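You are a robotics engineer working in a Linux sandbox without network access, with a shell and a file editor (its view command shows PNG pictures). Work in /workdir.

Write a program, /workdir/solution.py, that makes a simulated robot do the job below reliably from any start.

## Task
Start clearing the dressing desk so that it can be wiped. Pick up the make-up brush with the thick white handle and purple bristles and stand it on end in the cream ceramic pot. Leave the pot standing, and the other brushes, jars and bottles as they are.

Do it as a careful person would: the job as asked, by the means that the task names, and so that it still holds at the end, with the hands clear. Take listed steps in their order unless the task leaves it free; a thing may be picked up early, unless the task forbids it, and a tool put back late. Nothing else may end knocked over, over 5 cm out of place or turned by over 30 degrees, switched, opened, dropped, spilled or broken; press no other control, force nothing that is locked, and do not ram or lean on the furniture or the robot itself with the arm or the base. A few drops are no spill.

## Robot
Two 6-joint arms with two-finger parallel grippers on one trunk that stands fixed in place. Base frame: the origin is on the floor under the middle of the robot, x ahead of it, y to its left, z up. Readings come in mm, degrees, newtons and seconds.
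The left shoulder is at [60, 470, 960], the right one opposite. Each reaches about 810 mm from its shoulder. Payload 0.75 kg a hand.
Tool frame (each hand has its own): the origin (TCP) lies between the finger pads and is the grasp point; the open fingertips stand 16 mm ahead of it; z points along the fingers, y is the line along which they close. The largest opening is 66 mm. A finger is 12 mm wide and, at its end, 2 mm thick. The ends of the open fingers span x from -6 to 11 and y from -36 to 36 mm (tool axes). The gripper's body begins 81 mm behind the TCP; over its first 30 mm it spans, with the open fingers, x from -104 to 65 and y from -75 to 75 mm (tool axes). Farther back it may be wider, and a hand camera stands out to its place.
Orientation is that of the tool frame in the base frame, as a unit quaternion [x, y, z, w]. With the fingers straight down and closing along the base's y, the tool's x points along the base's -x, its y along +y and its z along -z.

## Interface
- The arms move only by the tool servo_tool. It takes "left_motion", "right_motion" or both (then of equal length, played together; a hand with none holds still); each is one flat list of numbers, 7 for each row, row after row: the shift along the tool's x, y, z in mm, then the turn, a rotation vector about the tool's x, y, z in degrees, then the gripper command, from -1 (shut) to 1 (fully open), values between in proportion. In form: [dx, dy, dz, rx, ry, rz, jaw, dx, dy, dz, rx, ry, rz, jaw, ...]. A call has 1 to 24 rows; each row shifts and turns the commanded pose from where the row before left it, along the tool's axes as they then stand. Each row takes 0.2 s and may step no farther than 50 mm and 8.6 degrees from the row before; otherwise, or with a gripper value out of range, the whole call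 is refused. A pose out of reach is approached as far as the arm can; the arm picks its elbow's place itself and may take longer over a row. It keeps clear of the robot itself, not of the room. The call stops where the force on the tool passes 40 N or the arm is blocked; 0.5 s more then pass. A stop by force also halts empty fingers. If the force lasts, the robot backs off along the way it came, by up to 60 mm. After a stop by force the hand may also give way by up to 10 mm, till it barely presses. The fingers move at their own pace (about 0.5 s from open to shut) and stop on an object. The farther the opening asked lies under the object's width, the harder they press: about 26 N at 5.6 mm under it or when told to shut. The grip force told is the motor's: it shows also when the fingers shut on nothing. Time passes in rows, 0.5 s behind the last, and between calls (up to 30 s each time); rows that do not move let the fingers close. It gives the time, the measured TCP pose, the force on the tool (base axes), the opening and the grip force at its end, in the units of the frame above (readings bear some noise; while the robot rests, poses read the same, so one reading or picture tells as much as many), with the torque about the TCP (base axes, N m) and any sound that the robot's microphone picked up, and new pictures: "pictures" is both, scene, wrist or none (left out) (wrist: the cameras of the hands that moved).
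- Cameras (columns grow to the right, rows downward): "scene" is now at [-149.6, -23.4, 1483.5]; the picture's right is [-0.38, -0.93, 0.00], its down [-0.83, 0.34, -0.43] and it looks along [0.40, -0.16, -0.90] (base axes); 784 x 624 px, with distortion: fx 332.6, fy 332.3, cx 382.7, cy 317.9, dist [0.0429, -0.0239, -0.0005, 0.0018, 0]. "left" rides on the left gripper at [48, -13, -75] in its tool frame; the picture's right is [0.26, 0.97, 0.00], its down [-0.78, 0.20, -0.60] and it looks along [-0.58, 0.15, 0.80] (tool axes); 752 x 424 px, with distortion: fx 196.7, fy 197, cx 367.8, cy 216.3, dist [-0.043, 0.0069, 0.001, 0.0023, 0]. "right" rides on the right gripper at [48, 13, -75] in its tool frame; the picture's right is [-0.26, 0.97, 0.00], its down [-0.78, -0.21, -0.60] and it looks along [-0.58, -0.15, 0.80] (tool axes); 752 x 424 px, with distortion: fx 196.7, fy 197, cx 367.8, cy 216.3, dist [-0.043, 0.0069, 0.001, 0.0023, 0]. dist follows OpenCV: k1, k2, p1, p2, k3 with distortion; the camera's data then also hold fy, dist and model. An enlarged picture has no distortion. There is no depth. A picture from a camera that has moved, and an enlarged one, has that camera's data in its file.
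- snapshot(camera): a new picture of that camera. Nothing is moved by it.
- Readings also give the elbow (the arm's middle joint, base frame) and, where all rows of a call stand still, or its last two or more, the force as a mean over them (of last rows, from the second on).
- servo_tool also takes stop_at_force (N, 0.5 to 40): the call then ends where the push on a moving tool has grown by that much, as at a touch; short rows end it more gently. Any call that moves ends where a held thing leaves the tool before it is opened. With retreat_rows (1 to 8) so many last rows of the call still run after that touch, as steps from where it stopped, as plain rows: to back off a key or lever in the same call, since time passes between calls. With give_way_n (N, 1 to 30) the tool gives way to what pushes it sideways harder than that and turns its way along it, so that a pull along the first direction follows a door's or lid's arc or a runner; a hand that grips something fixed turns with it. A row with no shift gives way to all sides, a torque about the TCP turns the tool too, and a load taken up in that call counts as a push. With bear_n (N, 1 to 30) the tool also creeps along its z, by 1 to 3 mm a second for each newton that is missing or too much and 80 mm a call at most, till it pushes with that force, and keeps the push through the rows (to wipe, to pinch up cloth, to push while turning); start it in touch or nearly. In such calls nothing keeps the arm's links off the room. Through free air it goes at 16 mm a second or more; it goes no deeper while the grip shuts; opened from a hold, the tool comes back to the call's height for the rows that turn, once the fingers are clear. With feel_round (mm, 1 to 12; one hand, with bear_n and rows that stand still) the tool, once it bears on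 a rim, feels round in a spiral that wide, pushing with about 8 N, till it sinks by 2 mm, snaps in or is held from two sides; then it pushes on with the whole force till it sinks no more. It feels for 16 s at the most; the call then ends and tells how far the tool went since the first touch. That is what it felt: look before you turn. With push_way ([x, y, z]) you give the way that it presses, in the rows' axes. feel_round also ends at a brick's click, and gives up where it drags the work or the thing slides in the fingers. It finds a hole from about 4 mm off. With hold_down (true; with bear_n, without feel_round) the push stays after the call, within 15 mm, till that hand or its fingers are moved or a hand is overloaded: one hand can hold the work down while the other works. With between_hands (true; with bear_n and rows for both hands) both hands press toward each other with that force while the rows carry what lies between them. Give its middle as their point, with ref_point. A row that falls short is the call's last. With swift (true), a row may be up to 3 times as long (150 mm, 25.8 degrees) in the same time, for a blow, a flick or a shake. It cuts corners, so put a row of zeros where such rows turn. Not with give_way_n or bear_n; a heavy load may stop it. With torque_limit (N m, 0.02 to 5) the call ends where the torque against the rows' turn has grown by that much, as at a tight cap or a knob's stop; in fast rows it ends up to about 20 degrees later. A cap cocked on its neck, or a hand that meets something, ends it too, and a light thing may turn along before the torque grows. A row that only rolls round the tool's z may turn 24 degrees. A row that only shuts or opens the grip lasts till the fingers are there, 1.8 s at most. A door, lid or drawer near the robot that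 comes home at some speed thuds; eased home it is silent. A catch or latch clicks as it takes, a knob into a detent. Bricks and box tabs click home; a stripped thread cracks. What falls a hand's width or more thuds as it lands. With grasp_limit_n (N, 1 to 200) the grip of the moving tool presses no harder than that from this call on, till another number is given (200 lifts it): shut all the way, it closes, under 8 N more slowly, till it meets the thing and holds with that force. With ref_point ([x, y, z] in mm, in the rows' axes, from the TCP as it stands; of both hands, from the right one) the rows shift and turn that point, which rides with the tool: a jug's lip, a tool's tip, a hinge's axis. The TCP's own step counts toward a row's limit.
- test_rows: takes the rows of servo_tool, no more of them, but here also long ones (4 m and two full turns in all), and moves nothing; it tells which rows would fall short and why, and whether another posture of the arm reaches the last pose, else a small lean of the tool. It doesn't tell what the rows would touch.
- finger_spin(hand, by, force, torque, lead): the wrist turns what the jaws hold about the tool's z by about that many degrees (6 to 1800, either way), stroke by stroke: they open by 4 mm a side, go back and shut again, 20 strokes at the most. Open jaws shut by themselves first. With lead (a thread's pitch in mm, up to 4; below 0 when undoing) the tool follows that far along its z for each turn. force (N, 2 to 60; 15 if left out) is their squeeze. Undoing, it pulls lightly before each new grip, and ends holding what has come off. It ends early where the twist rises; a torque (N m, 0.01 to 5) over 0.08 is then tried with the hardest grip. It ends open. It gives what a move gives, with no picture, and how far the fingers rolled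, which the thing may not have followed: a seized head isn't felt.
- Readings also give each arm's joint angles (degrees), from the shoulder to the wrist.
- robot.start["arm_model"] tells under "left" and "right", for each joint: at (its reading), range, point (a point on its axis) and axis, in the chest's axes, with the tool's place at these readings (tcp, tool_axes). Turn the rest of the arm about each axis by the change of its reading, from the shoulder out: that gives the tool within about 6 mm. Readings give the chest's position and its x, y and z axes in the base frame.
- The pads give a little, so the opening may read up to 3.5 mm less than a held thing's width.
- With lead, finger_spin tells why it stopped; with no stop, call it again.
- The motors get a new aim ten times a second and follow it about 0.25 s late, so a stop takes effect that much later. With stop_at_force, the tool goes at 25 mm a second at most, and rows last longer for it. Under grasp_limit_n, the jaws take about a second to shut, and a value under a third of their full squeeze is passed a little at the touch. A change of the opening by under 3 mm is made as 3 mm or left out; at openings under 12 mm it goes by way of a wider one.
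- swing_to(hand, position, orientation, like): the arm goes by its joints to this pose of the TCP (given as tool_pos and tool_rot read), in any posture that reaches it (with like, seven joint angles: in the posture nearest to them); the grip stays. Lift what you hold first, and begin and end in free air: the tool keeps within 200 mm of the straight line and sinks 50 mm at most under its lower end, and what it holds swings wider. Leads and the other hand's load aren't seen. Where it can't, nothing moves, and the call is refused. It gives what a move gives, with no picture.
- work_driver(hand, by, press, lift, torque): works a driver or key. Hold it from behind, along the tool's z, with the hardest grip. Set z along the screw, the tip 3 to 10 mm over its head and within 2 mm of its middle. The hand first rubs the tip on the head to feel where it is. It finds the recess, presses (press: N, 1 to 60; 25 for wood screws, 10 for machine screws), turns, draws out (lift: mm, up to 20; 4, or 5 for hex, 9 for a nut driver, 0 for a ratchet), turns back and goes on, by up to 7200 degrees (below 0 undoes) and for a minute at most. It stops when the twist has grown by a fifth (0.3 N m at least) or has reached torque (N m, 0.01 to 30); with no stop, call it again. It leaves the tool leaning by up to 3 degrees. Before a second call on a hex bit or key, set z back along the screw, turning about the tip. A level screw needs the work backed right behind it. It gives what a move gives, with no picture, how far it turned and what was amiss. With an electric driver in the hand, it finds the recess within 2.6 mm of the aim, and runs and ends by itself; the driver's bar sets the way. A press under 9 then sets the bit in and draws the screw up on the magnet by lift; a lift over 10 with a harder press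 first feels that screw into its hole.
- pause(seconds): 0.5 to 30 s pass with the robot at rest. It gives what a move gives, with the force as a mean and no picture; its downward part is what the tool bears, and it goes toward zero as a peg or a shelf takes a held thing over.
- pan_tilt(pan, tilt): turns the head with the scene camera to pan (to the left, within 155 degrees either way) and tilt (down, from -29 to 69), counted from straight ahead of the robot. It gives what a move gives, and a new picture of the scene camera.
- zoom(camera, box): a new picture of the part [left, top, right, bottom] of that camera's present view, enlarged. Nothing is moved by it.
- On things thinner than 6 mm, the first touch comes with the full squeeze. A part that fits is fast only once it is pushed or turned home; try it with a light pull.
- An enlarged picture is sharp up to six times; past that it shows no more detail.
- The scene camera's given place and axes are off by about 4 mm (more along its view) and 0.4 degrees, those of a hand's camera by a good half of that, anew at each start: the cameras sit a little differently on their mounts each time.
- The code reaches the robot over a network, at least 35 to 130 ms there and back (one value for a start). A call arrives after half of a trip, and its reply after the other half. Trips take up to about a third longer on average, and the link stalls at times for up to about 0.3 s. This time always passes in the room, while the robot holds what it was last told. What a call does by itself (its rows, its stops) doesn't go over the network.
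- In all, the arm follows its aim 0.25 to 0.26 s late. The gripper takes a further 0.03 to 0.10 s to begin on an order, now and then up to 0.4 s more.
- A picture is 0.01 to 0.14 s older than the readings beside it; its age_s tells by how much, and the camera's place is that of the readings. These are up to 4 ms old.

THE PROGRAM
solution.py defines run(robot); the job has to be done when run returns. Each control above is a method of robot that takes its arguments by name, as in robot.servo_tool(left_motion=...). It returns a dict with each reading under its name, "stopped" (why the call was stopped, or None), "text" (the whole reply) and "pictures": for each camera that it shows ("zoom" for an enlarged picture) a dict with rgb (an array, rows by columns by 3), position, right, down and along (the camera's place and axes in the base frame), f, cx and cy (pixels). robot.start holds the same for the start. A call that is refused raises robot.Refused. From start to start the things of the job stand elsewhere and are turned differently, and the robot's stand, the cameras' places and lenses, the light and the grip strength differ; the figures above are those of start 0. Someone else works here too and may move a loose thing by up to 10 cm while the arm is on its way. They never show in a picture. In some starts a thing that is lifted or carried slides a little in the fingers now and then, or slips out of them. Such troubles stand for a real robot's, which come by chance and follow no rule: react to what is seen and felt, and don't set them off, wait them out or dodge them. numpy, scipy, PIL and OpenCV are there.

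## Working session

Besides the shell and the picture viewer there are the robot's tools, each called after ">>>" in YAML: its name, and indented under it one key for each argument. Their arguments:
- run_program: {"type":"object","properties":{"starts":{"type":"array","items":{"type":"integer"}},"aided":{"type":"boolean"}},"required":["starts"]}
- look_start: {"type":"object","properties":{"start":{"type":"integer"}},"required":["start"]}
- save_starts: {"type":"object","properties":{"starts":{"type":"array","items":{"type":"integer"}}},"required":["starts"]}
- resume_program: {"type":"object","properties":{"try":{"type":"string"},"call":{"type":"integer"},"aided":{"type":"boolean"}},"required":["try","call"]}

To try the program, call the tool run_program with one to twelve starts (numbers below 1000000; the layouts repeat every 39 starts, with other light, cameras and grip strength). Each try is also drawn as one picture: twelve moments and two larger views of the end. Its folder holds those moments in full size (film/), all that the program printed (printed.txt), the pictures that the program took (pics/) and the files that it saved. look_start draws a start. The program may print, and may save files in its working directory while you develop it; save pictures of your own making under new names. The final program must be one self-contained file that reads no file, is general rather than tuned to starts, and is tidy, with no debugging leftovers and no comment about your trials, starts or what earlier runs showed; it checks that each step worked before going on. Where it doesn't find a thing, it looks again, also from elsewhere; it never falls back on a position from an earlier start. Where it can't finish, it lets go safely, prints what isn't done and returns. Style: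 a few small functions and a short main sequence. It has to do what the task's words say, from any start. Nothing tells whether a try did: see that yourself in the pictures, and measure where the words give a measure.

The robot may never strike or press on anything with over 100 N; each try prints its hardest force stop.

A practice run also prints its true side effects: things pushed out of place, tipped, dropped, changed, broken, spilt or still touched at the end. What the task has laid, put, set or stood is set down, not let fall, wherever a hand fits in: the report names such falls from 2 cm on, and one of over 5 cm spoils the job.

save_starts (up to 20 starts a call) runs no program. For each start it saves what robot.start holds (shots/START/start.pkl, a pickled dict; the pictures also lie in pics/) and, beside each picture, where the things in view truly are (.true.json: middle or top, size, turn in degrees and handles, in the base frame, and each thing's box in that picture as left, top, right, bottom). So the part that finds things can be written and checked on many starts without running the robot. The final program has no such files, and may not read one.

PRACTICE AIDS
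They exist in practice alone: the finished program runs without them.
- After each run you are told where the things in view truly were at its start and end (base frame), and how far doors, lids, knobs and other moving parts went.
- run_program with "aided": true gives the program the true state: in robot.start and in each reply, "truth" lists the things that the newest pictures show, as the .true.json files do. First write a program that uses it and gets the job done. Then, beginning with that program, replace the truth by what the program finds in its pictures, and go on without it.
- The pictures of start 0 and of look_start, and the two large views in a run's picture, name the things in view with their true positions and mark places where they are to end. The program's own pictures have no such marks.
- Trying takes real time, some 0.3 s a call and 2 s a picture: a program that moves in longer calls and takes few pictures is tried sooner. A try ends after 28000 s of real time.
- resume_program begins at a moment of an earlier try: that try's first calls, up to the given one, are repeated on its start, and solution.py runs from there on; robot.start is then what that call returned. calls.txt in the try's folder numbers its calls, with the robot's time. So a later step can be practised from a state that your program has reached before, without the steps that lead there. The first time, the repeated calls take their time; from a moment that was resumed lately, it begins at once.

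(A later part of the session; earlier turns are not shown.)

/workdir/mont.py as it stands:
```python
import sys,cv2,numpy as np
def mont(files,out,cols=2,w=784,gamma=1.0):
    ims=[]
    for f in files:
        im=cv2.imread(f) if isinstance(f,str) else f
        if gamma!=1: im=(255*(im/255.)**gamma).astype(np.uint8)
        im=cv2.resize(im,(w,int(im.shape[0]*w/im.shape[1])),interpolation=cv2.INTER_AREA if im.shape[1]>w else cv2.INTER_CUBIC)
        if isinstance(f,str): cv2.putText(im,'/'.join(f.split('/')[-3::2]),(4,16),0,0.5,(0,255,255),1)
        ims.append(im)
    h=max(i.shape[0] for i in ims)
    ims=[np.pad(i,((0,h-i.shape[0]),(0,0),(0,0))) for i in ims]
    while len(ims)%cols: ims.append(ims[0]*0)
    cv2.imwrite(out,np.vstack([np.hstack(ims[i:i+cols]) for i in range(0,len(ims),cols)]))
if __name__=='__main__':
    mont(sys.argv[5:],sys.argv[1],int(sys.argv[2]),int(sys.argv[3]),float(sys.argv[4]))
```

>>> run_program:
  starts: [0,1,2,4]

```text
start 0: the program crashed; ended at 83 s after 42 calls; force stops 0; side effects: blush brush is still touched; picture: runs/006_start0/film.png
truly, at the start (base frame, mm): blush brush middle [481.0, 22.0, 757.0], turned 160.0 degrees; brush pot middle [416.0, -127.0, 798.0], turned 135.0 degrees; lotion pump middle [533.0, -38.0, 907.0], slid to -0.0 (shut 0.0, open 9.0); face powder jar lid middle [476.0, 84.0, 791.0], turned -100.0 degrees; toner cap middle [518.0, -117.0, 903.0], turned -90.0 degrees; eyeliner pen middle [341.0, 149.0, 754.0], turned -34.0 degrees; lip brush middle [395.0, 33.0, 753.0], turned 153.0 degrees; face powder jar middle [476.0, 84.0, 769.0], turned -100.0 degrees; eyeliner pen cap middle [307.0, 169.0, 754.0], turned -30.0 degrees; cleansing balm jar lid middle [498.0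, 157.0, 790.0], turned -90.0 degrees; powder brush middle [418.0, 200.0, 757.0], turned 120.0 degrees; lotion pump bottle middle [531.0, -38.0, 822.0], turned -90.0 degrees; cleansing balm jar middle [498.0, 157.0, 767.0], turned -90.0 degrees; face cream jar lid middle [496.0, 230.0, 793.0], turned -70.0 degrees; toner bottle middle [518.0, -117.0, 827.0], turned -90.0 degrees; face cream jar middle [496.0, 230.0, 770.0], turned -70.0 degrees
truly, at the end (base frame, mm): blush brush middle [360.0, 14.0, 908.0], turned 149.0 degrees; brush pot middle [416.0, -127.0, 798.0], turned 135.0 degrees; lotion pump middle [533.0, -38.0, 907.0], slid to -0.0 (shut 0.0, open 9.0); lip brush middle [395.0, 33.0, 753.0], turned 152.0 degrees; toner cap middle [518.0, -117.0, 903.0], turned -90.0 degrees; face powder jar lid middle [476.0, 84.0, 791.0], turned -100.0 degrees; eyeliner pen middle [341.0, 149.0, 754.0], turned -34.0 degrees; lotion pump bottle middle [531.0, -38.0, 822.0], turned -90.0 degrees; eyeliner pen cap middle [307.0, 169.0, 754.0], turned -30.0 degrees; toner bottle middle [518.0, -117.0, 827.0], turned -90.0 degrees; face powder jar middle [476.0, 84.0, 769.0], turned -100.0 degrees; powder brush middle [418.0, 200.0, 757.0], turned 120.0 degrees; cleansing balm jar lid middle [498.0, 157.0, 790.0], turned -90.0 degrees; cleansing balm jar middle [498.0, 157.0, 767.0], turned -90.0 degrees; face cream jar lid middle [496.0, 230.0, 793.0], turned -70.0 degrees; lip liner middle [371.0, 290.0, 754.0], turned -173.0 degrees
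truly, parts that move: lotion pump slides from 0 (shut) to 9 (open) mm: -0 at the start, -0 to -0 on the way, -0 at the end
17.1] [ 89.4 -43.7   9.7] 0.79 d [ 0.9 -0.4 -1.9] local [52.1 -0.7 47.1] [67.   2.1 74.2]
 65.5 right [ 329.1  -60.3 1053.2] err [ 1.1 -0.3 -1.8] [ 0.2  0.1 -0.2] lag [-0.18, 0.62, -0.68, 0.27, 0.22, -0.16] w 49.9 F [-7.9, -16.5, -8.7]
 78.5 right [373.9 -26.8 983.2] err [-12.9 -13.6 -10.1] [0.6 0.4 0.5] lag [-0.05, 1.44, -2.59, 0.49, 0.9, 0.94] w 49.9 F [-7.3, -4.5, 1.6]
   brush [356.5  15.1 915.7] [ 91.5 -39.4   8.3] 0.77 d [ 0.6 13.7 -1.5] local [-23.9  31.3  66.3] [-71.1   4.7 -70.2]
 80.1 right [372.  -14.9 936.6] err [-15.9 -16.5 -14.8] [0.4 0.3 0.3] lag [0.18, 1.76, -3.05, 0.45, 1.09, 1.23] w 49.9 F [-6.2, -5.3, 2.1]
   brush [360.4  15.  911.7] [ 90.  -37.5  22.3] 0.75 d [ 3.7  0.  -2.6] local [-4.9 23.2 25.4] [-59.6   0.9 -80.3]
 81.0 right [371.7 -14.7 936.4] err [-19.2 -16.9  -0.7] [0.1 8.6 0.7] lag [2.15, -1.86, 0.0, -8.68, -1.87, -1.98] w 49.9 F [-5.4, -4.0, 2.9]
   brush [357.1  16.5 909.9] [ 89.1 -37.7  25.1] 0.76 d [-3.4  1.5 -1.5] local [-3.4 23.2 28.5] [-56.9   0.2 -82.2]
 82.7 right [372.4  -9.1 919.2] err [-14.8 -12.9  -2.1] [0.1 8.3 0.9] lag [2.28, 0.04, -6.06, -7.87, 0.34, -0.01] w 49.9 F [9.9, 9.0, -0.7]
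   brush [359.7  14.2 906. ] [ 87.8 -41.4  24.2] 0.69 d [ 2.5 -2.7 -4. ] local [ 2.1 16.1 15.3] [-60.4  -3.  -79.6]
Traceback (most recent call last):
  File "solution.py", line 446, in run
    hand_over(left, right, np.array([np.clip(x - 110, 330, 400), np.clip(y - 30, -60, -10), 925]))
    ~~~~~~~~~^^^^^^^^^^^^^^^^^^^^^^^^^^^^^^^^^^^^^^^^^^^^^^^^^^^^^^^^^^^^^^^^^^^^^^^^^^^^^^^^^^^^^
  File "solution.py", line 404, in hand_over
    take_hold(taker, see_brush(taker, taker.look(), brush, 5, 5))
    ~~~~~~~~~^^^^^^^^^^^^^^^^^^^^^^^^^^^^^^^^^^^^^^^^^^^^^^^^^^^^
  File "solution.py", line 367, in take_hold
    arm.grip(0)
    ~~~~~~~~^^^
  File "solution.py", line 317, in grip
    self.send([self.pose])
    ~~~~~~~~~^^^^^^^^^^^^^
  File "solution.py", line 289, in send
    reply = self.robot.servo_tool(**{self.side + "_motion": [float(v) for v in rows[first:first + 7 * 24]]})
Refused: row 1 steps farther than a row can; nothing moved

start 1: the program ran to its end; ended at 123 s after 66 calls; force stops 0; side effects: blush brush is still touched; picture: runs/006_start1/film.png
truly, at the start (base frame, mm): blush brush middle [431.0, -79.0, 757.0], turned 160.0 degrees; brush pot middle [326.0, -193.0, 798.0], turned -15.0 degrees; lotion pump middle [483.0, -139.0, 907.0], slid to -0.0 (shut 0.0, open 9.0); face powder jar lid middle [426.0, -16.0, 791.0], turned -100.0 degrees; cleansing balm jar lid middle [448.0, 56.0, 790.0], turned -90.0 degrees; tissue pack middle [506.0, -462.0, 1144.0], turned -89.0 degrees; toner cap middle [468.0, -217.0, 903.0], turned -90.0 degrees; face powder jar middle [426.0, -16.0, 769.0], turned -100.0 degrees; face cream jar lid middle [446.0, 130.0, 793.0], turned -70.0 degrees; powder brush middle [368.0, 100.0, 757.0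], turned 120.0 degrees; eyeliner pen middle [291.0, 49.0, 754.0], turned -34.0 degrees; cleansing balm jar middle [448.0, 56.0, 767.0], turned -90.0 degrees; lip brush middle [345.0, -67.0, 753.0], turned 153.0 degrees; lotion pump bottle middle [481.0, -138.0, 822.0], turned -90.0 degrees; foundation cap middle [442.0, 183.0, 804.0], turned -84.0 degrees; eyeliner pen cap middle [257.0, 69.0, 754.0], turned -30.0 degrees
truly, at the end (base frame, mm): blush brush middle [316.0, -193.0, 835.0], turned 174.0 degrees; brush pot middle [326.0, -193.0, 798.0], turned -15.0 degrees; toner bottle middle [468.0, -217.0, 827.0], turned -90.0 degrees; toner cap middle [468.0, -217.0, 903.0], turned -90.0 degrees; lip brush middle [346.0, -68.0, 753.0], turned 152.0 degrees; lotion pump bottle middle [481.0, -138.0, 822.0], turned -90.0 degrees; lotion pump middle [483.0, -139.0, 907.0], slid to -0.0 (shut 0.0, open 9.0); face powder jar lid middle [426.0, -16.0, 791.0], turned -100.0 degrees; face powder jar middle [426.0, -16.0, 769.0], turned -100.0 degrees; eyeliner pen middle [291.0, 49.0, 754.0], turned -34.0 degrees; cleansing balm jar lid middle [448.0, 56.0, 790.0], turned -90.0 degrees; eyeliner pen cap middle [257.0, 69.0, 754.0], turned -30.0 degrees; powder brush middle [368.0, 100.0, 757.0], turned 120.0 degrees; cleansing balm jar middle [448.0, 56.0, 767.0], turned -90.0 degrees; eyeliner brush middle [354.0, 283.0, 753.0], turned -37.0 degrees; lip balm middle [349.0, 235.0, 757.0], turned -174.0 degrees
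truly, parts that move: lotion pump slides from 0 (shut) to 9 (open) mm: -0 at the start, -0 to -0 on the way, -0 at the end
-71.  918.1] err [-0.   0.6  0.5] [-0.2 -0.2 -0.1] lag [-0.23, 0.37, 0.31, 0.61, -0.04, -0.2] w 49.9 F [2.3, 1.9, 5.1]
   brush [298.4 -57.6 907.5] [ 88.7 -40.9  21.3] 0.72 d [-0.8  0.1  0. ] local [15.6 -0.9 20. ] [-71.1   0.4 -70.3]
 83.5 right [329.3 -71.2 918.4] grip 0 12.6 33.1
 85.6 left  [249.7 -21.5 907.6] grip 40 39.7 0.0
 87.4 left  [205.4  -1.1 945.7] err [-0.4  0.1  2.6] [0.2 0.3 0. ] lag [0.18, -1.14, 0.37, -0.44, -0.54, 0.37] w 39.7 F [1.6, -17.4, -5.0]
100.9 left  [ 236.7  291.9 1055.1] err [-3.3  1.9  5.1] [ 0.8 -0.9 -0.6] lag [1.32, 0.3, 0.12, -0.95, -0.64, 0.94] w 39.7 F [3.8, -11.8, 4.0]
   brush [298.7 -58.1 908.1] [ 88.6 -40.9  21.8] 0.87 d [ 0.3 -0.5  0.7] local [15.5 -1.  19.4] [-70.8   0.2 -70.6]
102.6 right [328.1 -69.1 975.9] err [-1.2  2.1 -2.5] [ 0.3  0.3 -0. ] lag [-0.12, -2.22, 0.1, 0.37, -0.01, -0.07] w 12.6 F [0.3, 0.0, -7.6]
112.7 right [ 341.7 -199.3 1004.4] err [-0.3 -1.3  4.9] [-0.3  0.   0.4] lag [0.19, -1.26, 0.5, -0.42, -0.4, 0.4] w 12.3 F [6.4, 12.4, 0.5]
   brush [ 338.4 -200.1  973.8] [ 8.7 -3.3 99.6] 0.87 d [-1.7 -0.4  4.2] local [14.3 -1.5 15.1] [-67.1  -1.6 -74.1]
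   pot [ 335.5 -203.   840.5] 0.42 foot [-4.1  5.6 53.2]
114.3 right [ 347.3 -204.9  972.8] err [ 1.4 -1.   1.6] [-0.3 -0.1  0.3] lag [0.13, 0.62, 0.38, -0.31, -0.03, 0.39] w 12.3 F [-0.4, 1.5, 6.4]
   brush [ 343.9 -205.6  941.7] [ 8.8 -1.4 99.6] 0.87 d [-0.2  0.3 -0.5] local [14.7 -1.2 15.4] [-67.2   0.  -74.1]
   pot [ 332.4 -201.3  844.5] 0.47 foot [ 4.4 -3.2 16.9]
116.3 right [ 343.7 -201.5  931.5] err [ 0.6 -0.5  0.7] [ 0.2 -0.2  0.2] lag [0.12, 0.51, 0.46, -0.04, -0.39, -0.05] w 12.3 F [1.2, 0.8, 6.5]
   brush [ 340.5 -201.9  900.9] [ 9.2 -0.7 99.6] 0.82 d [0.2 0.5 0.5] local [14.3 -0.7 15.1] [-67.6   0.1 -73.7]
   pot [ 327.1 -196.6  847.8] 0.5 foot [  6.   -4.7 -27.1]
118.3 right [ 338.6 -197.1  889.8] err [ 0.4 -0.3  1.3] [ 0.3 -0.1 -0. ] lag [0.09, 0.56, 0.64, -0.21, -0.75, 0.29] w 12.2 F [0.7, 1.5, 6.7]
   brush [ 337.1 -197.2  862.6] [-9.3  2.7 99.5] 0.67 d [-0.1  0.8  3.4] local [12.3  0.  12.3] [-52.5   1.5 -85.1]
   pot [ 329.5 -195.6  845.9] 0.68 foot [ 15.2  -3.7 -63.5]
120.7 right [ 327.2 -194.3  861.6] err [ 3.6 -0.5  3.3] [-0.  -0.9 -0.4] lag [0.32, 0.75, 0.69, 0.8, -0.87, 0.23] w 12.2 F [2.2, 0.9, 12.4]
   brush [ 332.4 -195.2  839.3] [-4.2  5.8 99.7] 0.46 d [ 6.9 -0.4  5. ] local [ 3.8  0.1 12.6] [-57.5   5.1 -81.6]
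TROUBLE the brush is not where it was
SURVEY [395.8 238.2 756.7] [98.3 18.3  0. ] 0.71 [ 259.9 -278.4  845. ] 0.23

start 2: the program ran to its end; ended at 132 s after 68 calls; force stops 0; side effects: none; picture: runs/006_start2/film.png
truly, at the start (base frame, mm): blush brush middle [431.0, 21.0, 757.0], turned 160.0 degrees; brush pot middle [258.0, -97.0, 798.0], turned 112.0 degrees; toner cap middle [468.0, -117.0, 903.0], turned -90.0 degrees; lotion pump middle [483.0, -39.0, 907.0], slid to -0.0 (shut 0.0, open 9.0); tissue pack middle [506.0, -362.0, 1144.0], turned -89.0 degrees; face powder jar lid middle [426.0, 84.0, 791.0], turned -100.0 degrees; cleansing balm jar lid middle [448.0, 156.0, 790.0], turned -90.0 degrees; face cream jar lid middle [446.0, 230.0, 793.0], turned -70.0 degrees; eyeliner pen middle [291.0, 149.0, 754.0], turned -34.0 degrees; face powder jar middle [426.0, 84.0, 769.0], turned -100.0 degrees; powder brush middle [368.0, 200.0, 757.0], turned 120.0 degrees; cleansing balm jar middle [448.0, 156.0, 767.0], turned -90.0 degrees; eyeliner pen cap middle [257.0, 169.0, 754.0], turned -30.0 degrees; foundation cap middle [442.0, 283.0, 804.0], turned -84.0 degrees; lip brush middle [345.0, 33.0, 753.0], turned 153.0 degrees; face cream jar middle [446.0, 230.0, 770.0], turned -70.0 degrees
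truly, at the end (base frame, mm): blush brush middle [270.0, -106.0, 825.0], turned -97.0 degrees; brush pot middle [258.0, -97.0, 798.0], turned 112.0 degrees; tissue pack middle [506.0, -362.0, 1144.0], turned -89.0 degrees; lip liner middle [321.0, 290.0, 754.0], turned -173.0 degrees; lip balm middle [349.0, 335.0, 757.0], turned -174.0 degrees; lip liner cap middle [354.0, 295.0, 754.0], turned -172.0 degrees; foundation cap middle [442.0, 283.0, 804.0], turned -84.0 degrees; toner cap middle [468.0, -117.0, 903.0], turned -90.0 degrees; eyeliner pen cap middle [257.0, 169.0, 754.0], turned -30.0 degrees; lip balm cap middle [373.0, 339.0, 757.0], turned -169.0 degrees; eyeliner brush middle [354.0, 383.0, 753.0], turned -37.0 degrees; eyebrow brush middle [399.0, 319.0, 756.0], turned -85.0 degrees; face cream jar lid middle [446.0, 230.0, 793.0], turned -70.0 degrees; eyeliner pen middle [291.0, 149.0, 754.0], turned -34.0 degrees; foundation bottle middle [442.0, 283.0, 777.0], turned -84.0 degrees; powder brush middle [368.0, 200.0, 757.0], turned 120.0 degrees
truly, parts that move: lotion pump slides from 0 (shut) to 9 (open) mm: -0 at the start, -0 to -0 on the way, -0 at the end
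0.37, -0.62, -0.05, 0.27] w 39.8 F [2.1, -15.7, -5.5]
 96.4 left  [ 237.1  292.4 1053.9] err [-2.9  2.4  3.9] [ 1.  -0.4 -1.1] lag [0.62, 0.06, -0.35, -0.35, -0.25, 0.23] w 39.8 F [1.2, -8.0, -2.1]
   brush [306.7   3.7 907.5] [ 88.8 -32.9  32.1] 0.84 d [-0.1 -0.5 -0.2] local [15.9  0.3 20.8] [-70.8   0.2 -70.7]
 98.6 right [338.1  -7.1 983.5] err [0.6 0.9 1.2] [-0.2 -0.1 -0.1] lag [0.11, -0.2, 0.58, 0.29, -0.13, -0.16] w 12.9 F [-21.9, -25.4, -8.7]
110.7 right [ 272.  -102.9  997.7] err [-1.2 -2.6 -3.1] [ 0.3  0.1 -0.5] lag [0.05, -1.6, 0.57, -0.01, -0.5, 0.1] w 12.9 F [4.0, 17.3, 0.9]
   brush [ 268.8 -103.3  960.1] [11.8 -0.9 99.3] 0.87 d [-1.7 -0.5 -1.5] local [18.2 -0.4 20.9] [-69.1  -0.9 -72.3]
   pot [ 265.6 -102.2  847.3] 0.52 foot [-6.3 -0.4 32.9]
112.0 right [ 277.5 -105.1  987.9] err [-0.5 -1.4  3.1] [-0.3 -0.   0.1] lag [-0.16, 0.67, 0.52, -0.08, -0.51, 0.26] w 12.9 F [-0.9, 4.3, 6.1]
   brush [ 273.2 -104.8  951.2] [10.4 -2.  99.4] 0.86 d [-1.3  0.2  0.9] local [18.7 -0.3 19.4] [-68.3  -0.6 -73.1]
   pot [ 267.5 -102.5  844.3] 0.51 foot [-2.7 -0.7 26.8]
113.8 right [ 280.  -105.2  935.8] err [-0.2 -1.4 -0.3] [ 0.1 -0.2  0.2] lag [-0.24, 0.62, 0.23, 0.26, -0.5, -0.33] w 12.8 F [0.2, 3.3, 6.5]
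   brush [ 277.1 -105.1  900.5] [10.1 -1.7 99.5] 0.85 d [ 1.3 -0.   1.4] local [16.9 -0.2 19.1] [-68.3  -0.7 -73.1]
   pot [259.9 -97.8 850.7] 0.6 foot [  9.1  -6.  -30.4]
115.5 right [272.5 -98.6 897.1] err [1.2 0.5 1. ] [ 0.1 -0.4  0.3] lag [0.06, 0.44, 0.6, 0.31, -0.81, -0.34] w 12.8 F [0.4, 4.2, 6.2]
   brush [264.6 -97.4 867.8] [-8.5  2.4 99.6] 0.71 d [-6.9  1.5  6.1] local [18.7  0.6 10. ] [-53.6   1.8 -84.4]
   pot [260.6 -96.8 848.3] 0.7 foot [ 10.8  -2.5 -60.7]
117.9 right [265.9 -94.9 870.6] err [3.5 1.1 7.8] [-0.5 -0.9 -0.3] lag [0.18, 1.23, 0.69, 0.86, -1.04, 0.52] w 12.8 F [1.2, 2.6, 14.3]
   brush [262.7 -95.  848. ] [-24.9  10.6  96.3] 0.57 d [ 2.9 -0.4  6.4] local [12.5  0.5  6.7] [-38.9   9.  -91.7]
120.3 right [266.1 -95.1 871.3] grip 30 29.8 0.1
122.5 right [224.5 -93.7 925. ] err [ 1.3 -2.  -1.5] [ 0.1 -0.4 -0.3] lag [0.13, -1.63, -0.58, 0.83, 0.19, -0.52] w 29.8 F [1.6, -2.1, -10.1]
124.4 right [224.1 -95.5 985. ] err [-0.4 -1.8  0. ] [-0.2  0.  -0.2] lag [-0.24, -1.2, -1.02, 0.6, 0.43, -0.42] w 29.8 F [-0.1, -0.6, -10.0]
130.8 right [ 238.7 -289.6 1051.7] err [-1.3  0.4  1.7] [-0.6 -0.2  0.3] lag [-0.51, -0.83, 0.48, 0.52, -0.48, -0.7] w 29.8 F [2.6, 10.5, 5.8]
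SURVEY [457.3 290.7 756.7] [51.2 85.9  0. ] 0.65 [260.4 -99.  845. ] 0.78

start 4: the program ran to its end; ended at 146 s after 71 calls; force stops 0; side effects: none; picture: runs/006_start4/film.png
truly, at the start (base frame, mm): blush brush middle [531.0, 22.0, 757.0], turned 160.0 degrees; brush pot middle [338.0, -126.0, 798.0], turned 66.0 degrees; toner cap middle [568.0, -117.0, 903.0], turned -90.0 degrees; eyeliner pen cap middle [357.0, 169.0, 754.0], turned -30.0 degrees; eyeliner pen middle [391.0, 149.0, 754.0], turned -34.0 degrees; tissue pack middle [606.0, -362.0, 1144.0], turned -89.0 degrees; face powder jar lid middle [526.0, 84.0, 791.0], turned -100.0 degrees; lotion pump middle [583.0, -38.0, 907.0], slid to -0.0 (shut 0.0, open 9.0); lip brush middle [445.0, 33.0, 753.0], turned 153.0 degrees; toner bottle middle [568.0, -117.0, 827.0], turned -90.0 degrees; powder brush middle [468.0, 200.0, 757.0], turned 120.0 degrees; face powder jar middle [526.0, 84.0, 769.0], turned -100.0 degrees; cleansing balm jar lid middle [548.0, 157.0, 790.0], turned -90.0 degrees; face cream jar lid middle [546.0, 230.0, 793.0], turned -70.0 degrees; cleansing balm jar middle [548.0, 157.0, 767.0], turned -90.0 degrees; lip liner middle [421.0, 290.0, 754.0], turned -173.0 degrees
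truly, at the end (base frame, mm): blush brush middle [365.0, -130.0, 835.0], turned 179.0 degrees; brush pot middle [338.0, -126.0, 798.0], turned 66.0 degrees; eyeliner pen cap middle [357.0, 169.0, 754.0], turned -30.0 degrees; lip liner middle [421.0, 290.0, 754.0], turned -173.0 degrees; lip balm middle [449.0, 335.0, 757.0], turned -174.0 degrees; eyeliner pen middle [391.0, 149.0, 754.0], turned -34.0 degrees; lip liner cap middle [454.0, 295.0, 754.0], turned -172.0 degrees; tissue pack middle [606.0, -362.0, 1144.0], turned -89.0 degrees; eyeliner brush middle [454.0, 383.0, 753.0], turned -37.0 degrees; lip balm cap middle [473.0, 340.0, 757.0], turned -169.0 degrees; eyebrow brush middle [499.0, 319.0, 756.0], turned -85.0 degrees; foundation cap middle [542.0, 283.0, 804.0], turned -84.0 degrees; toner cap middle [568.0, -117.0, 903.0], turned -90.0 degrees; powder brush middle [468.0, 200.0, 757.0], turned 120.0 degrees; face cream jar lid middle [546.0, 230.0, 793.0], turned -70.0 degrees; eyeshadow brush middle [492.0, 385.0, 755.0], turned 157.0 degrees
truly, parts that move: lotion pump slides from 0 (shut) to 9 (open) mm: -0 at the start, -0 to -0 on the way, -0 at the end
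-5.6]
108.4 left  [ 238.   290.1 1052.6] err [-2.   0.1  2.6] [ 0.7 -0.5 -0.6] lag [0.67, -0.51, -0.33, -0.66, 0.06, 0.53] w 39.8 F [2.9, -4.4, -5.8]
   brush [378.9 -18.8 904.7] [ 84.4 -47.9  24.2] 0.6 d [-2.2 -4.5 -0.9] local [19.5 -3.5 13.9] [-67.3   4.5 -73.8]
111.8 right [405.9 -37.9 968.2] err [-3.5 -4.4  0.4] [ 0.2  0.1 -0.1] lag [0.22, 0.77, -5.2, 0.9, 2.26, 1.84] w 12.1 F [8.5, 7.5, -5.6]
124.8 right [ 351.8 -120.2  987.6] err [ -1.6  -2.1 -10.2] [ 1.3  0.6 -1.3] lag [0.11, -1.51, 0.6, -0.33, -0.71, 0.04] w 12.1 F [8.1, 16.5, 0.9]
   brush [ 334.4 -122.3  959.4] [24.4 -7.7 96.7] 0.6 d [-7.2  0.7  4.1] local [22.9 -3.5  6.3] [-77.3  -8.8 -62.8]
   pot [ 342.8 -114.3  844.7] 0.46 foot [-28.   -1.9  36.9]
126.3 right [ 376.9 -123.2  959.6] err [ -1.5  -1.4 -11.4] [ 1.1  0.7 -0.8] lag [-0.2, 0.85, 0.31, -0.33, -0.59, 0.38] w 12.1 F [-0.8, 3.3, 6.6]
   brush [ 360.6 -125.7  929.3] [ 29.6 -10.8  94.9] 0.64 d [ 1.6 -0.9 -2.2] local [22.8 -4.3  9.1] [-80.6 -10.4 -58.2]
   pot [ 335.1 -115.5  851.2] 0.46 foot [ 1.7 -1.5  1.8]
128.0 right [ 374.3 -123.5  929.8] err [ 0.5  0.6 -3.4] [ 0.3 -0.   0.1] lag [0.1, 0.61, 0.59, -0.08, -0.58, -0.1] w 12.1 F [1.6, 2.1, 6.3]
   brush [ 360.3 -125.9  897.3] [ 30.8 -14.1  94.1] 0.67 d [ 2.2 -0.7 -2.1] local [22.3 -4.7 12.1] [-82.2 -11.5 -55.8]
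   pot [ 331.9 -112.6  850.7] 0.48 foot [  3.6  -1.9 -29.1]
130.0 right [ 370.9 -122.5  887.6] err [ 0.1 -0.8 -1.3] [ 0.4 -0.1  0.1] lag [0.05, 0.53, 0.58, 0.09, -0.89, -0.26] w 12.1 F [1.7, 3.1, 5.2]
   brush [ 354.4 -124.8  856.2] [ 35.9 -16.7  91.8] 0.54 d [-2.  -0.1  0.9] local [23.4 -5.1 10.2] [-85.1 -13.8 -50.6]
   pot [ 332.7 -113.6  846.1] 0.54 foot [ -7.2   2.2 -63.8]
132.3 right [ 387.6 -118.9  885.7] err [ 9.2  6.1 29.4] [-2.4 -2.3  1. ] lag [0.19, 3.46, 1.52, 0.94, -0.87, 0.71] w 11.7 F [2.0, 3.1, 28.9]
   brush [ 369.7 -125.1  855.5] [ 37.7 -16.2  91.2] 0.55 d [-2.2 -4.6  1.9] local [23.5 -9.8  7.4] [-88.2  -9.2 -46.3]
134.7 right [ 387.8 -119.2  885.6] grip 30 29.6 0.0
136.9 right [ 343.7 -120.   939. ] err [ 0.2 -1.9 -0.8] [1.  0.2 0.3] lag [0.11, -1.53, -0.17, 0.15, -0.38, -0.1] w 29.6 F [1.2, -0.7, -9.3]
139.1 right [ 343.5 -121.3  998.3] err [-0.2 -1.3 -0.7] [ 0.1 -0.4  0.2] lag [-0.28, -1.29, -0.8, 0.8, 0.32, -0.87] w 29.6 F [0.7, -0.2, -8.5]
144.1 right [ 239.5 -291.5 1052.5] err [-0.5 -1.5  2.5] [-0.2 -0.1  0.2] lag [0.17, -0.79, 0.72, 0.31, -0.03, -0.12] w 29.6 F [5.6, 10.1, 4.2]
SURVEY [427.  273.  756.7] [-47.6  87.9   0. ] 0.62 [ 336.2 -124.   845. ] 0.64
```

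```bash
cd /workdir && cut -c1-200 runs/006_start0/printed.txt | head -40; echo; cut -c1-200 runs/006_start4/printed.txt | sed -n 7,45p
```

```text
  5.2 left  [ 239.3   72.2 1054.7] err [-0.7  1.1 -5.3] [-0.7 -0.1  0.1] lag [0.08, -1.03, -0.09, -0.17, -0.01, 0.18] w 66.0 F [5.9, -17.3, 6.3]
 11.9 left  [ 239.2  291.4 1053.4] err [-0.8  1.4  3.4] [ 0.4 -0.6 -0.6] lag [0.51, -0.18, 0.18, -0.26, -0.38, 0.82] w 66.0 F [0.7, -9.9, 4.7]
finger offset [-0.4  0.9  1.6] 0.93
 15.8 right [ 239.5 -128.9 1057.1] err [-0.5 -1.2 -2.9] [ 0.7  0.1 -0.1] lag [-0.03, -1.05, 0.38, 0.07, -0.46, 0.01] w 66.0 F [6.4, 15.5, 6.7]
 20.9 right [ 239.1 -290.2 1052.5] err [-0.9 -0.2  2.5] [-0.6 -0.5  0.2] lag [-0.42, -0.29, 0.38, 0.08, -0.28, -0.39] w 66.0 F [3.2, 10.4, 5.4]
finger offset [ 1.9 -0.3  0.9] 0.77
SURVEY [488.   21.3 756.7] [ 94.7 -32.    0. ] 0.9 [ 423.4 -128.9  845. ] 0.61
 38.3 left  [391.5 121.3 986.4] err [1.1 0.5 2.5] [-0.4  0.3 -0.3] lag [0.06, 1.19, -0.77, -0.01, 0.04, 0.31] w 26.9 F [-7.2, 11.6, -1.9]
 41.7 left  [430.7  41.3 863.2] err [ 0.3  0.5 -0.7] [ 0.1 -0.1 -0.4] lag [-0.11, 1.01, -0.69, 0.16, -0.2, 0.17] w 26.9 F [-7.7, 13.6, 3.8]
   brush [483.8  16.3 759.5] [ 93.4 -35.7   2.4] 0.85 d [-4.3 -5.4  3. ] local [  1.2   7.3 124. ] [85.2  4.6 52.2]
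 43.8 left  [428.1  39.8 800.4] err [1.1 1.8 0.1] [ 0.4 -0.2 -0.1] lag [0.01, 1.03, 0.29, 0.29, -0.64, -0.23] w 26.9 F [0.8, -2.4, 5.7]
   brush [480.6  13.5 759.1] [ 93.3 -36.    2.3] 0.84 d [-3.3 -2.8 -0.4] local [34.4  6.5 72. ] [84.7  0.8 53.2]
 45.1 left  [425.2  34.3 778.2] err [ 1.4 -1.1  1.3] [-0.5 -0.  -0. ] lag [-0.32, 1.09, -0.51, 1.01, -0.1, -1.09] w 26.9 F [-6.4, 11.8, 6.3]
   brush [479.2  12.6 759.4] [ 93.2 -36.1   2.7] 0.81 d [-1.4 -0.9  0.4] local [46.5  0.5 53.2] [84.7 -0.3 53.2]
 46.0 left  [422.4  34.  775.1] err [-0.1 -0.5  0. ] [0.  0.2 0.2] lag [-0.17, 1.03, 0.27, 0.06, 0.28, -0.19] w 26.9 F [2.2, -0.9, 4.0]
   brush [478.9  12.4 759.7] [ 93.2 -36.2   3.1] 0.77 d [-0.3 -0.1  0.3] local [50.1 -0.4 51.8] [84.6 -0.1 53.2]
 47.4 left  [422.9  32.6 766.3] err [ 0.7 -1.8  4.1] [-0.1  0.3 -0.1] lag [0.15, 1.35, -0.32, 0.33, -0.5, -0.36] w 27.1 F [-9.9, 10.1, 11.9]
 49.5 left  [423.2  32.4 766.2] grip 0 12.0 25.8
 50.4 left  [421.3  36.3 767.9] err [ -1.9   3.9 -13.3] [ 0.6 -0.9  0.6] lag [-0.03, -1.75, 0.13, -0.63, 0.46, 0.69] w 12.0 F [8.6, -12.3, -11.4]
 52.0 left  [397.7  46.  810.3] err [-0.3  0.7 -1.8] [ 0.1 -0.2  0.3] lag [-0.19, -1.53, 0.13, -0.5, 0.38, 0.38] w 12.0 F [8.5, -13.8, -9.9]
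   brush [453.   25.  801.9] [ 92.9 -36.8  -3.7] 0.76 d [-0.2 -0.9 -1.4] local [53.1 -0.6 45.2] [81.7  0.1 57.7]
 58.6 left  [302.3  25.8 904.2] err [ 1.7 -0.3  2.6] [-0.   0.5 -0.2] lag [-0.31, -1.32, 0.21, -0.29, 0.26, 0.05] w 12.0 F [5.6, -15.0, -7.1]
   brush [356.1   1.8 917.1] [ 89.4 -43.7   9.7] 0.79 d [ 0.9 -0.4 -1.9] local [52.1 -0.7 47.1] [67.   2.1 74.2]
 65.5 right [ 329.1  -60.3 1053.2] err [ 1.1 -0.3 -1.8] [ 0.2  0.1 -0.2] lag [-0.18, 0.62, -0.68, 0.27, 0.22, -0.16] w 49.9 F [-7.9, -16.5, -8.7]
 78.5 right [373.9 -26.8 983.2] err [-12.9 -13.6 -10.1] [0.6 0.4 0.5] lag [-0.05, 1.44, -2.59, 0.49, 0.9, 0.94] w 49.9 F [-7.3, -4.5, 1.6]
   brush [356.5  15.1 915.7] [ 91.5 -39.4   8.3] 0.77 d [ 0.6 13.7 -1.5] local [-23.9  31.3  66.3] [-71.1   4.7 -70.2]
 80.1 right [372.  -14.9 936.6] err [-15.9 -16.5 -14.8] [0.4 0.3 0.3] lag [0.18, 1.76, -3.05, 0.45, 1.09, 1.23] w 49.9 F [-6.2, -5.3, 2.1]
   brush [360.4  15.  911.7] [ 90.  -37.5  22.3] 0.75 d [ 3.7  0.  -2.6] local [-4.9 23.2 25.4] [-59.6   0.9 -80.3]
 81.0 right [371.7 -14.7 936.4] err [-19.2 -16.9  -0.7] [0.1 8.6 0.7] lag [2.15, -1.86, 0.0, -8.68, -1.87, -1.98] w 49.9 F [-5.4, -4.0, 2.9]
   brush [357.1  16.5 909.9] [ 89.1 -37.7  25.1] 0.76 d [-3.4  1.5 -1.5] local [-3.4 23.2 28.5] [-56.9   0.2 -82.2]
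 82.7 right [372.4  -9.1 919.2] err [-14.8 -12.9  -2.1] [0.1 8.3 0.9] lag [2.28, 0.04, -6.06, -7.87, 0.34, -0.01] w 49.9 F [9.9, 9.0, -0.7]
   brush [359.7  14.2 906. ] [ 87.8 -41.4  24.2] 0.69 d [ 2.5 -2.7 -4. ] local [ 2.1 16.1 15.3] [-60.4  -3.  -79.6]
Traceback (most recent call last):
  File "solution.py", line 446, in run
    hand_over(left, right, np.array([np.clip(x - 110, 330, 400), np.clip(y - 30, -60, -10), 925]))
    ~~~~~~~~~^^^^^^^^^^^^^^^^^^^^^^^^^^^^^^^^^^^^^^^^^^^^^^^^^^^^^^^^^^^^^^^^^^^^^^^^^^^^^^^^^^^^^

SURVEY [530.4  24.3 756.7] [ 94.8 -31.7   0. ] 0.89 [ 337.1 -124.3  845. ] 0.66
 39.9 left  [433.4 124.5 985. ] err [0.6 0.9 1.1] [ 0.1 -0.3 -0.2] lag [0.15, 0.84, -0.36, 0.12, -0.26, 0.25] w 26.9 F [-11.4, 12.1, -2.7]
 43.1 left  [473.6  44.7 862.8] err [ 0.8  1.1 -1.1] [ 0.1 -0.2 -0.1] lag [-0.2, 0.74, -0.44, 0.2, -0.38, -0.21] w 26.9 F [-10.0, 14.8, 3.1]
   brush [533.4  32.6 750.9] [ 96.2 -26.9   4.2] 0.83 d [ 3.1  8.8 -5.4] local [ -1.2  -7.9 131.9] [86.1 -4.8 50.6]
 45.8 left  [475.   48.8 791.3] err [ 0.2 -0.2  0.6] [-0.2  0.2 -0. ] lag [0.17, 0.91, 0.02, -0.2, 0.02, 0.15] w 26.9 F [1.1, -3.5, 4.9]
   brush [536.7  35.4 751.7] [ 96.6 -25.7   4.1] 0.85 d [3.3 2.9 0.8] local [38.  -4.1 73.6] [84.7 -1.4 53.1]
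 47.2 left  [478.6  51.4 767.4] err [ 0.7  0.4 -1.1] [-0.1 -0.5 -0. ] lag [-0.03, 0.66, -0.03, 1.32, -0.29, -1.38] w 26.9 F [-10.4, 11.3, 5.6]
   brush [537.2  35.5 752. ] [ 96.6 -25.8   3.4] 0.75 d [0.5 0.1 0.2] local [50.5  0.3 51.7] [85.1  0.1 52.6]
 48.2 left  [478.5  50.9 767.5] err [ 0.1 -0.3  0.3] [ 0.  -0.1 -0.2] lag [-0.14, -0.04, 0.28, 0.74, -0.43, -0.57] w 26.9 F [-6.0, 9.9, 1.3]
   brush [537.2  35.6 751.9] [ 96.6 -25.8   2.7] 0.76 d [-0.   0.1 -0.2] local [50.1 -0.1 52.1] [84.5  0.3 53.5]
 49.7 left  [479.7  49.1 761.7] err [ 1.3 -2.2  7.2] [-0.1  0.7 -0.2] lag [0.21, 1.35, -0.09, -0.02, -0.62, 0.09] w 26.5 F [-14.0, 14.7, 14.7]
 51.9 left  [480.4  48.9 761.9] grip 0 11.7 32.9
 52.9 left  [477.7  52.2 763.3] err [ -2.7   3.3 -13.6] [ 0.8 -1.4  0.4] lag [-0.03, -2.12, 0.62, 0.84, -0.37, -0.56] w 11.7 F [5.0, -5.9, -9.8]
 54.6 left  [455.   58.7 806.9] err [ 1.4  0.  -0.7] [-0.  -0.2 -0. ] lag [-0.34, -1.93, 0.89, 0.58, -0.06, -0.62] w 11.7 F [11.3, -13.8, -9.7]
   brush [511.3  45.6 796.5] [ 96.5 -26.   -3.3] 0.76 d [-0.2 -0.1  1. ] local [51.  -1.6 45.9] [82.   0.4 57.2]
 62.1 left  [322.4  26.6 904.5] err [-0.2  0.5  2.9] [-0.2  0.4 -0. ] lag [-0.26, -1.39, 0.44, 0.04, 0.05, -0.15] w 11.7 F [6.1, -14.7, -6.2]
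   brush [375.9   3.  914.8] [ 87.2 -42.4  24.4] 0.74 d [ 0.7 -0.7 -0.8] local [50.9 -1.3 47.1] [77.4  1.4 63.3]
 69.6 right [ 349.3  -59.5 1054.3] err [-0.7  0.5 -0.7] [ 0.2  0.1 -0.3] lag [-0.28, 0.65, -0.5, 0.31, -0.05, -0.11] w 49.9 F [-8.6, -16.3, -7.0]
 82.3 right [385.6 -32.4 984.3] err [-19.9 -21.1 -11.7] [-0.1 -0.   0.1] lag [-0.08, 1.96, -2.82, 0.73, 1.38, 1.05] w 49.9 F [-1.8, -1.0, 2.9]
   brush [395.5 -13.6 903.8] [ 84.2 -51.2  17.1] 0.75 d [ 19.3 -17.6 -11.7] local [-49.4  20.3  62.2] [-75.4  -9.  -65. ]
 84.1 right [415.5 -37.6 930.2] err [ -8.7  -6.5 -12.3] [1.  0.7 0.9] lag [-0.1, 2.28, -3.66, 0.62, 1.07, 1.25] w 49.9 F [-2.7, -2.2, 3.7]
   brush [383.8  -8.9 904.2] [ 80.7 -53.7  24.6] 0.6 d [-12.    4.5   1.1] local [12.5  8.1 37.8] [-64.2  -4.3 -76.6]
 86.5 right [411.7 -28.1 914.2] err [  0.5  -1.  -16.3] [1.8 0.6 1.4] lag [0.15, -3.58, 3.2, -0.31, -1.82, -0.68] w 49.9 F [25.9, 22.2, -0.3]
   brush [382.8 -16.  906.4] [ 82.9 -51.9  20.9] 0.65 d [-0.8 -6.9  1.9] local [14.8 -5.6 15.9] [-72.5   2.4 -68.8]
 88.4 right [409.2 -33.5 907.3] err [-1.8  0.2 -9.1] [0.8 0.6 1. ] lag [-0.14, -2.48, 1.04, 0.26, -0.4, -0.69] w 49.9 F [29.0, 25.5, 0.1]
   brush [381.5 -13.7 905.5] [ 80.3 -54.1  25. ] 0.59 d [-1.6  2.2 -0.5] local [20.7  1.6 12.8] [-66.9  -3.  -74.3]
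 91.1 right [409.4 -33.5 907.8] grip 0 12.1 32.4
 93.3 left  [322.   27.2 909. ] grip 40 39.8 0.1
 95.3 left  [277.6  47.4 946.6] err [-0.6 -0.6  2.2] [-0.4  0.5  0.1] lag [-0.14, -1.26, 0.33, -0.77, 0.12, 0.48] w 39.8 F [5.1, -13.8, -5.6]
108.4 left  [ 238.   290.1 1052.6] err [-2.   0.1  2.6] [ 0.7 -0.5 -0.6] lag [0.67, -0.51, -0.33, -0.66, 0.06, 0.53] w 39.8 F [2.9, -4.4, -5.8]
   brush [378.9 -18.8 904.7] [ 84.4 -47.9  24.2] 0.6 d [-2.2 -4.5 -0.9] local [19.5 -3.5 13.9] [-67.3   4.5 -73.8]
111.8 right [405.9 -37.9 968.2] err [-3.5 -4.4  0.4] [ 0.2  0.1 -0.1] lag [0.22, 0.77, -5.2, 0.9, 2.26, 1.84] w 12.1 F [8.5, 7.5, -5.6]
124.8 right [ 351.8 -120.2  987.6] err [ -1.6  -2.1 -10.2] [ 1.3  0.6 -1.3] lag [0.11, -1.51, 0.6, -0.33, -0.71, 0.04] w 12.1 F [8.1, 16.5, 0.9]
   brush [ 334.4 -122.3  959.4] [24.4 -7.7 96.7] 0.6 d [-7.2  0.7  4.1] local [22.9 -3.5  6.3] [-77.3  -8.8 -62.8]
   pot [ 342.8 -114.3  844.7] 0.46 foot [-28.   -1.9  36.9]
126.3 right [ 376.9 -123.2  959.6] err [ -1.5  -1.4 -11.4] [ 1.1  0.7 -0.8] lag [-0.2, 0.85, 0.31, -0.33, -0.59, 0.38] w 12.1 F [-0.8, 3.3, 6.6]
   brush [ 360.6 -125.7  929.3] [ 29.6 -10.8  94.9] 0.64 d [ 1.6 -0.9 -2.2] local [22.8 -4.3  9.1] [-80.6 -10.4 -58.2]
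   pot [ 335.1 -115.5  851.2] 0.46 foot [ 1.7 -1.5  1.8]
128.0 right [ 374.3 -123.5  929.8] err [ 0.5  0.6 -3.4] [ 0.3 -0.   0.1] lag [0.1, 0.61, 0.59, -0.08, -0.58, -0.1] w 12.1 F [1.6, 2.1, 6.3]
```

```bash
cd /workdir && ls runs/006_start4/pics/*.png | tr '\n' ' '; python3 mont.py pics/a.png 3 620 0.7 $(ls runs/006_start4/pics/*right.png | tail -n 12)
```

```text
runs/006_start4/pics/000_left.png runs/006_start4/pics/000_right.png runs/006_start4/pics/000_scene.png runs/006_start4/pics/006_left.png runs/006_start4/pics/010_right.png runs/006_start4/pics/011_scene.png runs/006_start4/pics/012_zoom.png runs/006_start4/pics/020_left.png runs/006_start4/pics/023_left.png runs/006_start4/pics/025_left.png runs/006_start4/pics/027_left.png runs/006_start4/pics/034_left.png runs/006_start4/pics/038_left.png runs/006_start4/pics/047_right.png runs/006_start4/pics/049_right.png runs/006_start4/pics/052_right.png runs/006_start4/pics/054_right.png runs/006_start4/pics/066_right.png runs/006_start4/pics/073_right.png runs/006_start4/pics/075_right.png runs/006_start4/pics/077_right.png runs/006_start4/pics/080_right.png runs/006_start4/pics/082_right.png runs/006_start4/pics/087_right.png runs/006_start4/pics/090_scene.png runs/006_start4/pics/091_zoom.png 
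```

View /workdir/pics/a.png

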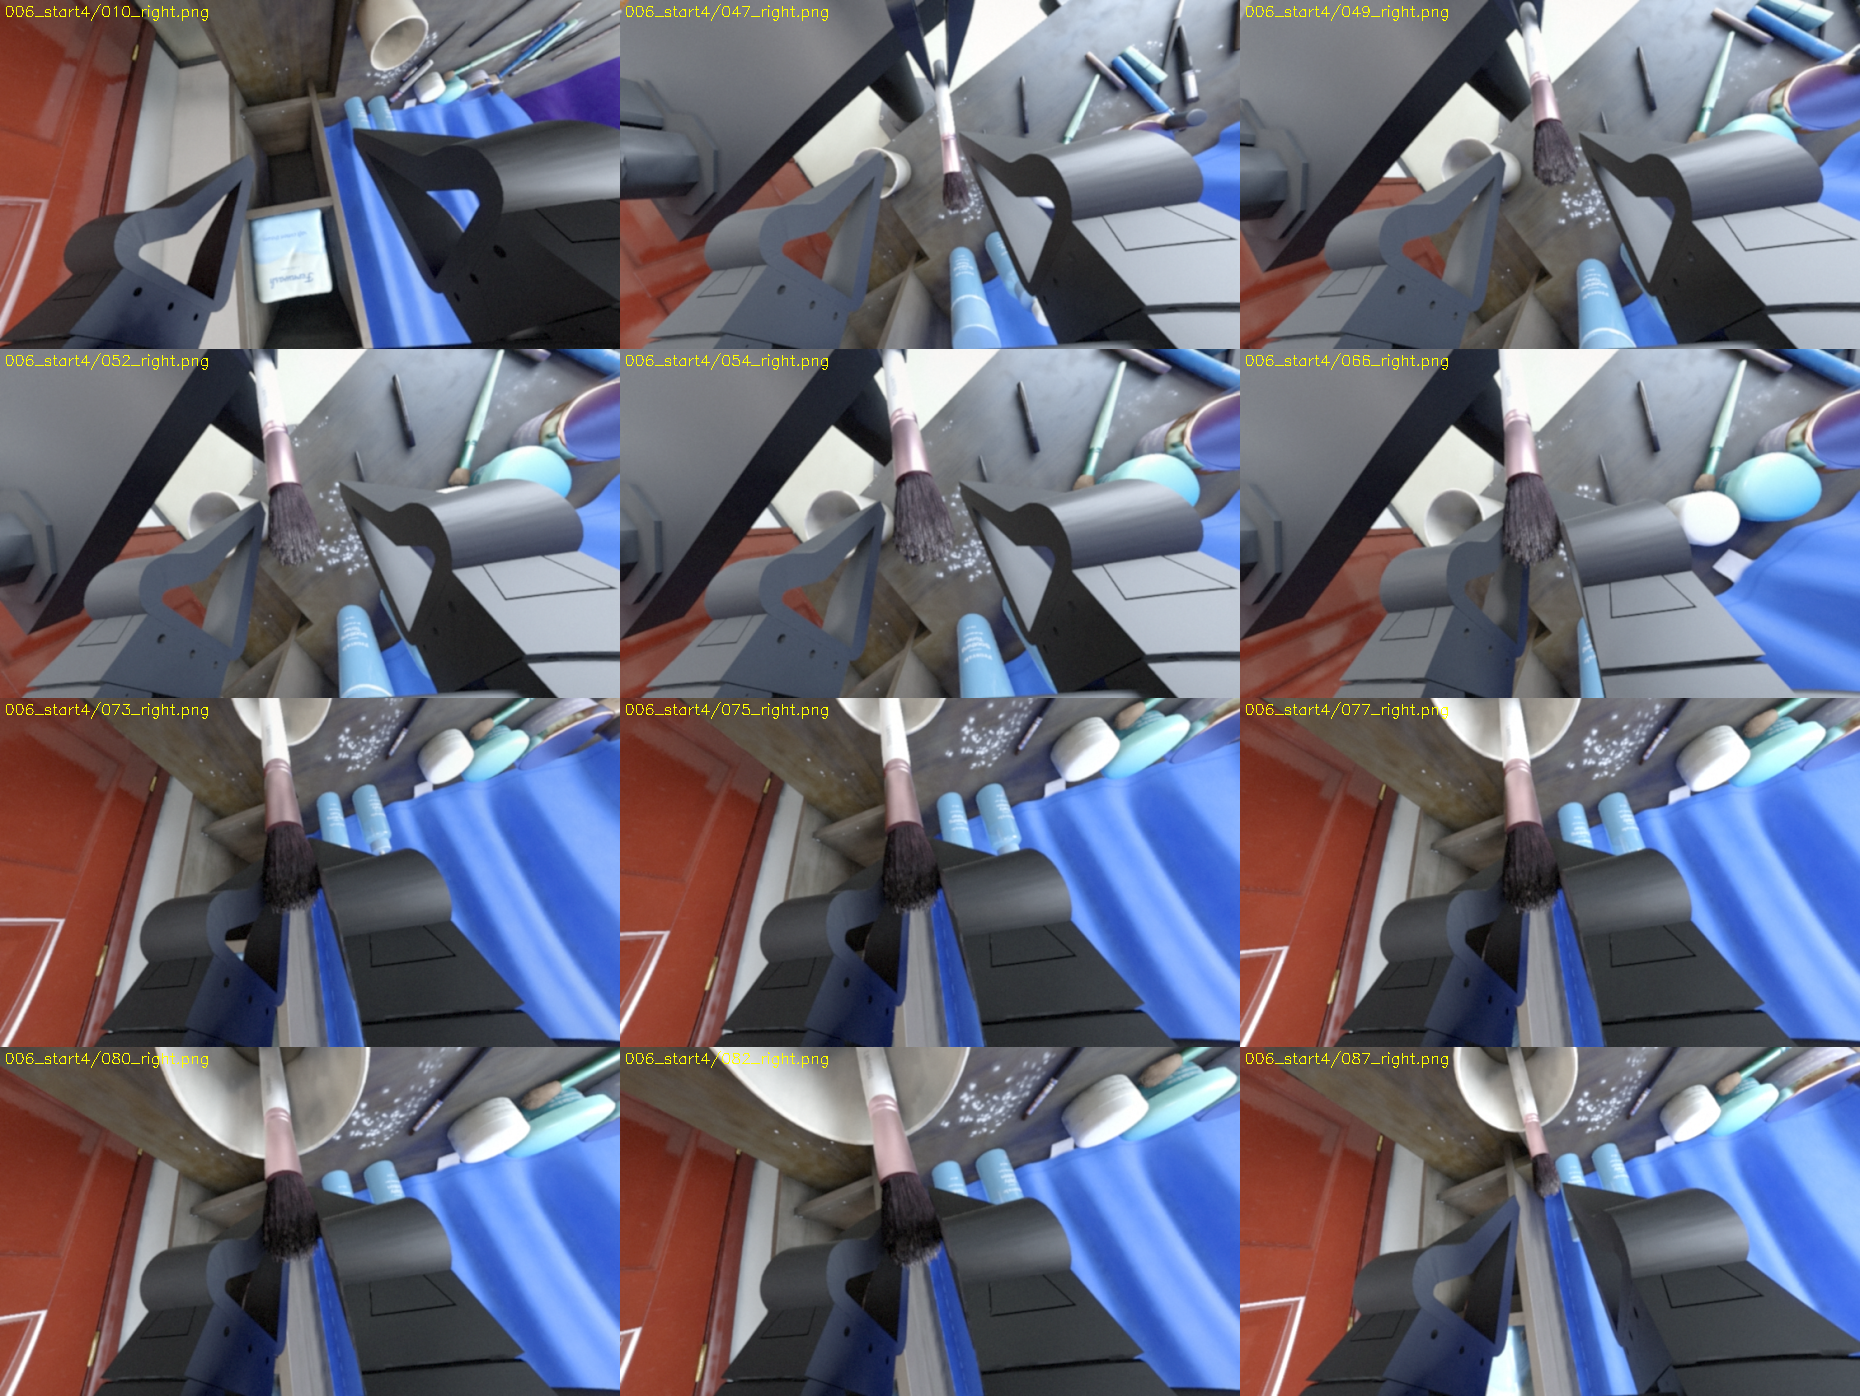

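```bash
cd /workdir && grep offset runs/006_*/printed.txt; cat runs/006_start4/pics/073_right.json | head -c 900; echo; python3 - <<'E'
import cv2,numpy as np
from mont import mont
ims=[]
for r,fs in (('006_start4',['054','066','073','080']),('006_start2',None),('006_start1',None)):
    import glob
    F=sorted(glob.glob(f'runs/{r}/pics/*right.png'))
    F=[F[4],F[6],F[7],F[10]]
    for f in F:
        im=cv2.imread(f)[0:270,250:480]; im=(255*(im/255.)**.7).astype(np.uint8); ims.append(cv2.resize(im,None,fx=2,fy=2,interpolation=cv2.INTER_CUBIC))
mont(ims,'pics/a.png',4,460)
E
```

```text
runs/006_start0/printed.txt:finger offset [-0.4  0.9  1.6] 0.93
runs/006_start0/printed.txt:finger offset [ 1.9 -0.3  0.9] 0.77
runs/006_start1/printed.txt:finger offset [-1.   2.  -0.2] 0.87
runs/006_start1/printed.txt:finger offset [ 1.7 -1.2  2.2] 0.77
runs/006_start2/printed.txt:finger offset [-2.3 -2.2 -0.1] 0.94
runs/006_start2/printed.txt:finger offset [ 0.7 -2.4  2.2] 0.76
runs/006_start4/printed.txt:finger offset [-1.1 -1.6 -3.7] 0.91
runs/006_start4/printed.txt:finger offset [0.  0.4 0.3] 0.77
{"position": [270.1, -99.2, 1020.0], "right": [0.2819, 0.9516, 0.122], "down": [0.2551, -0.1969, 0.9466], "along": [0.925, -0.2358, -0.2982], "f": 196.7, "cx": 367.8, "cy": 216.3, "fy": 197.0, "dist": [-0.043, 0.0069, 0.001, 0.0023, 0], "model": "radial", "age_s": 0.045}
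```

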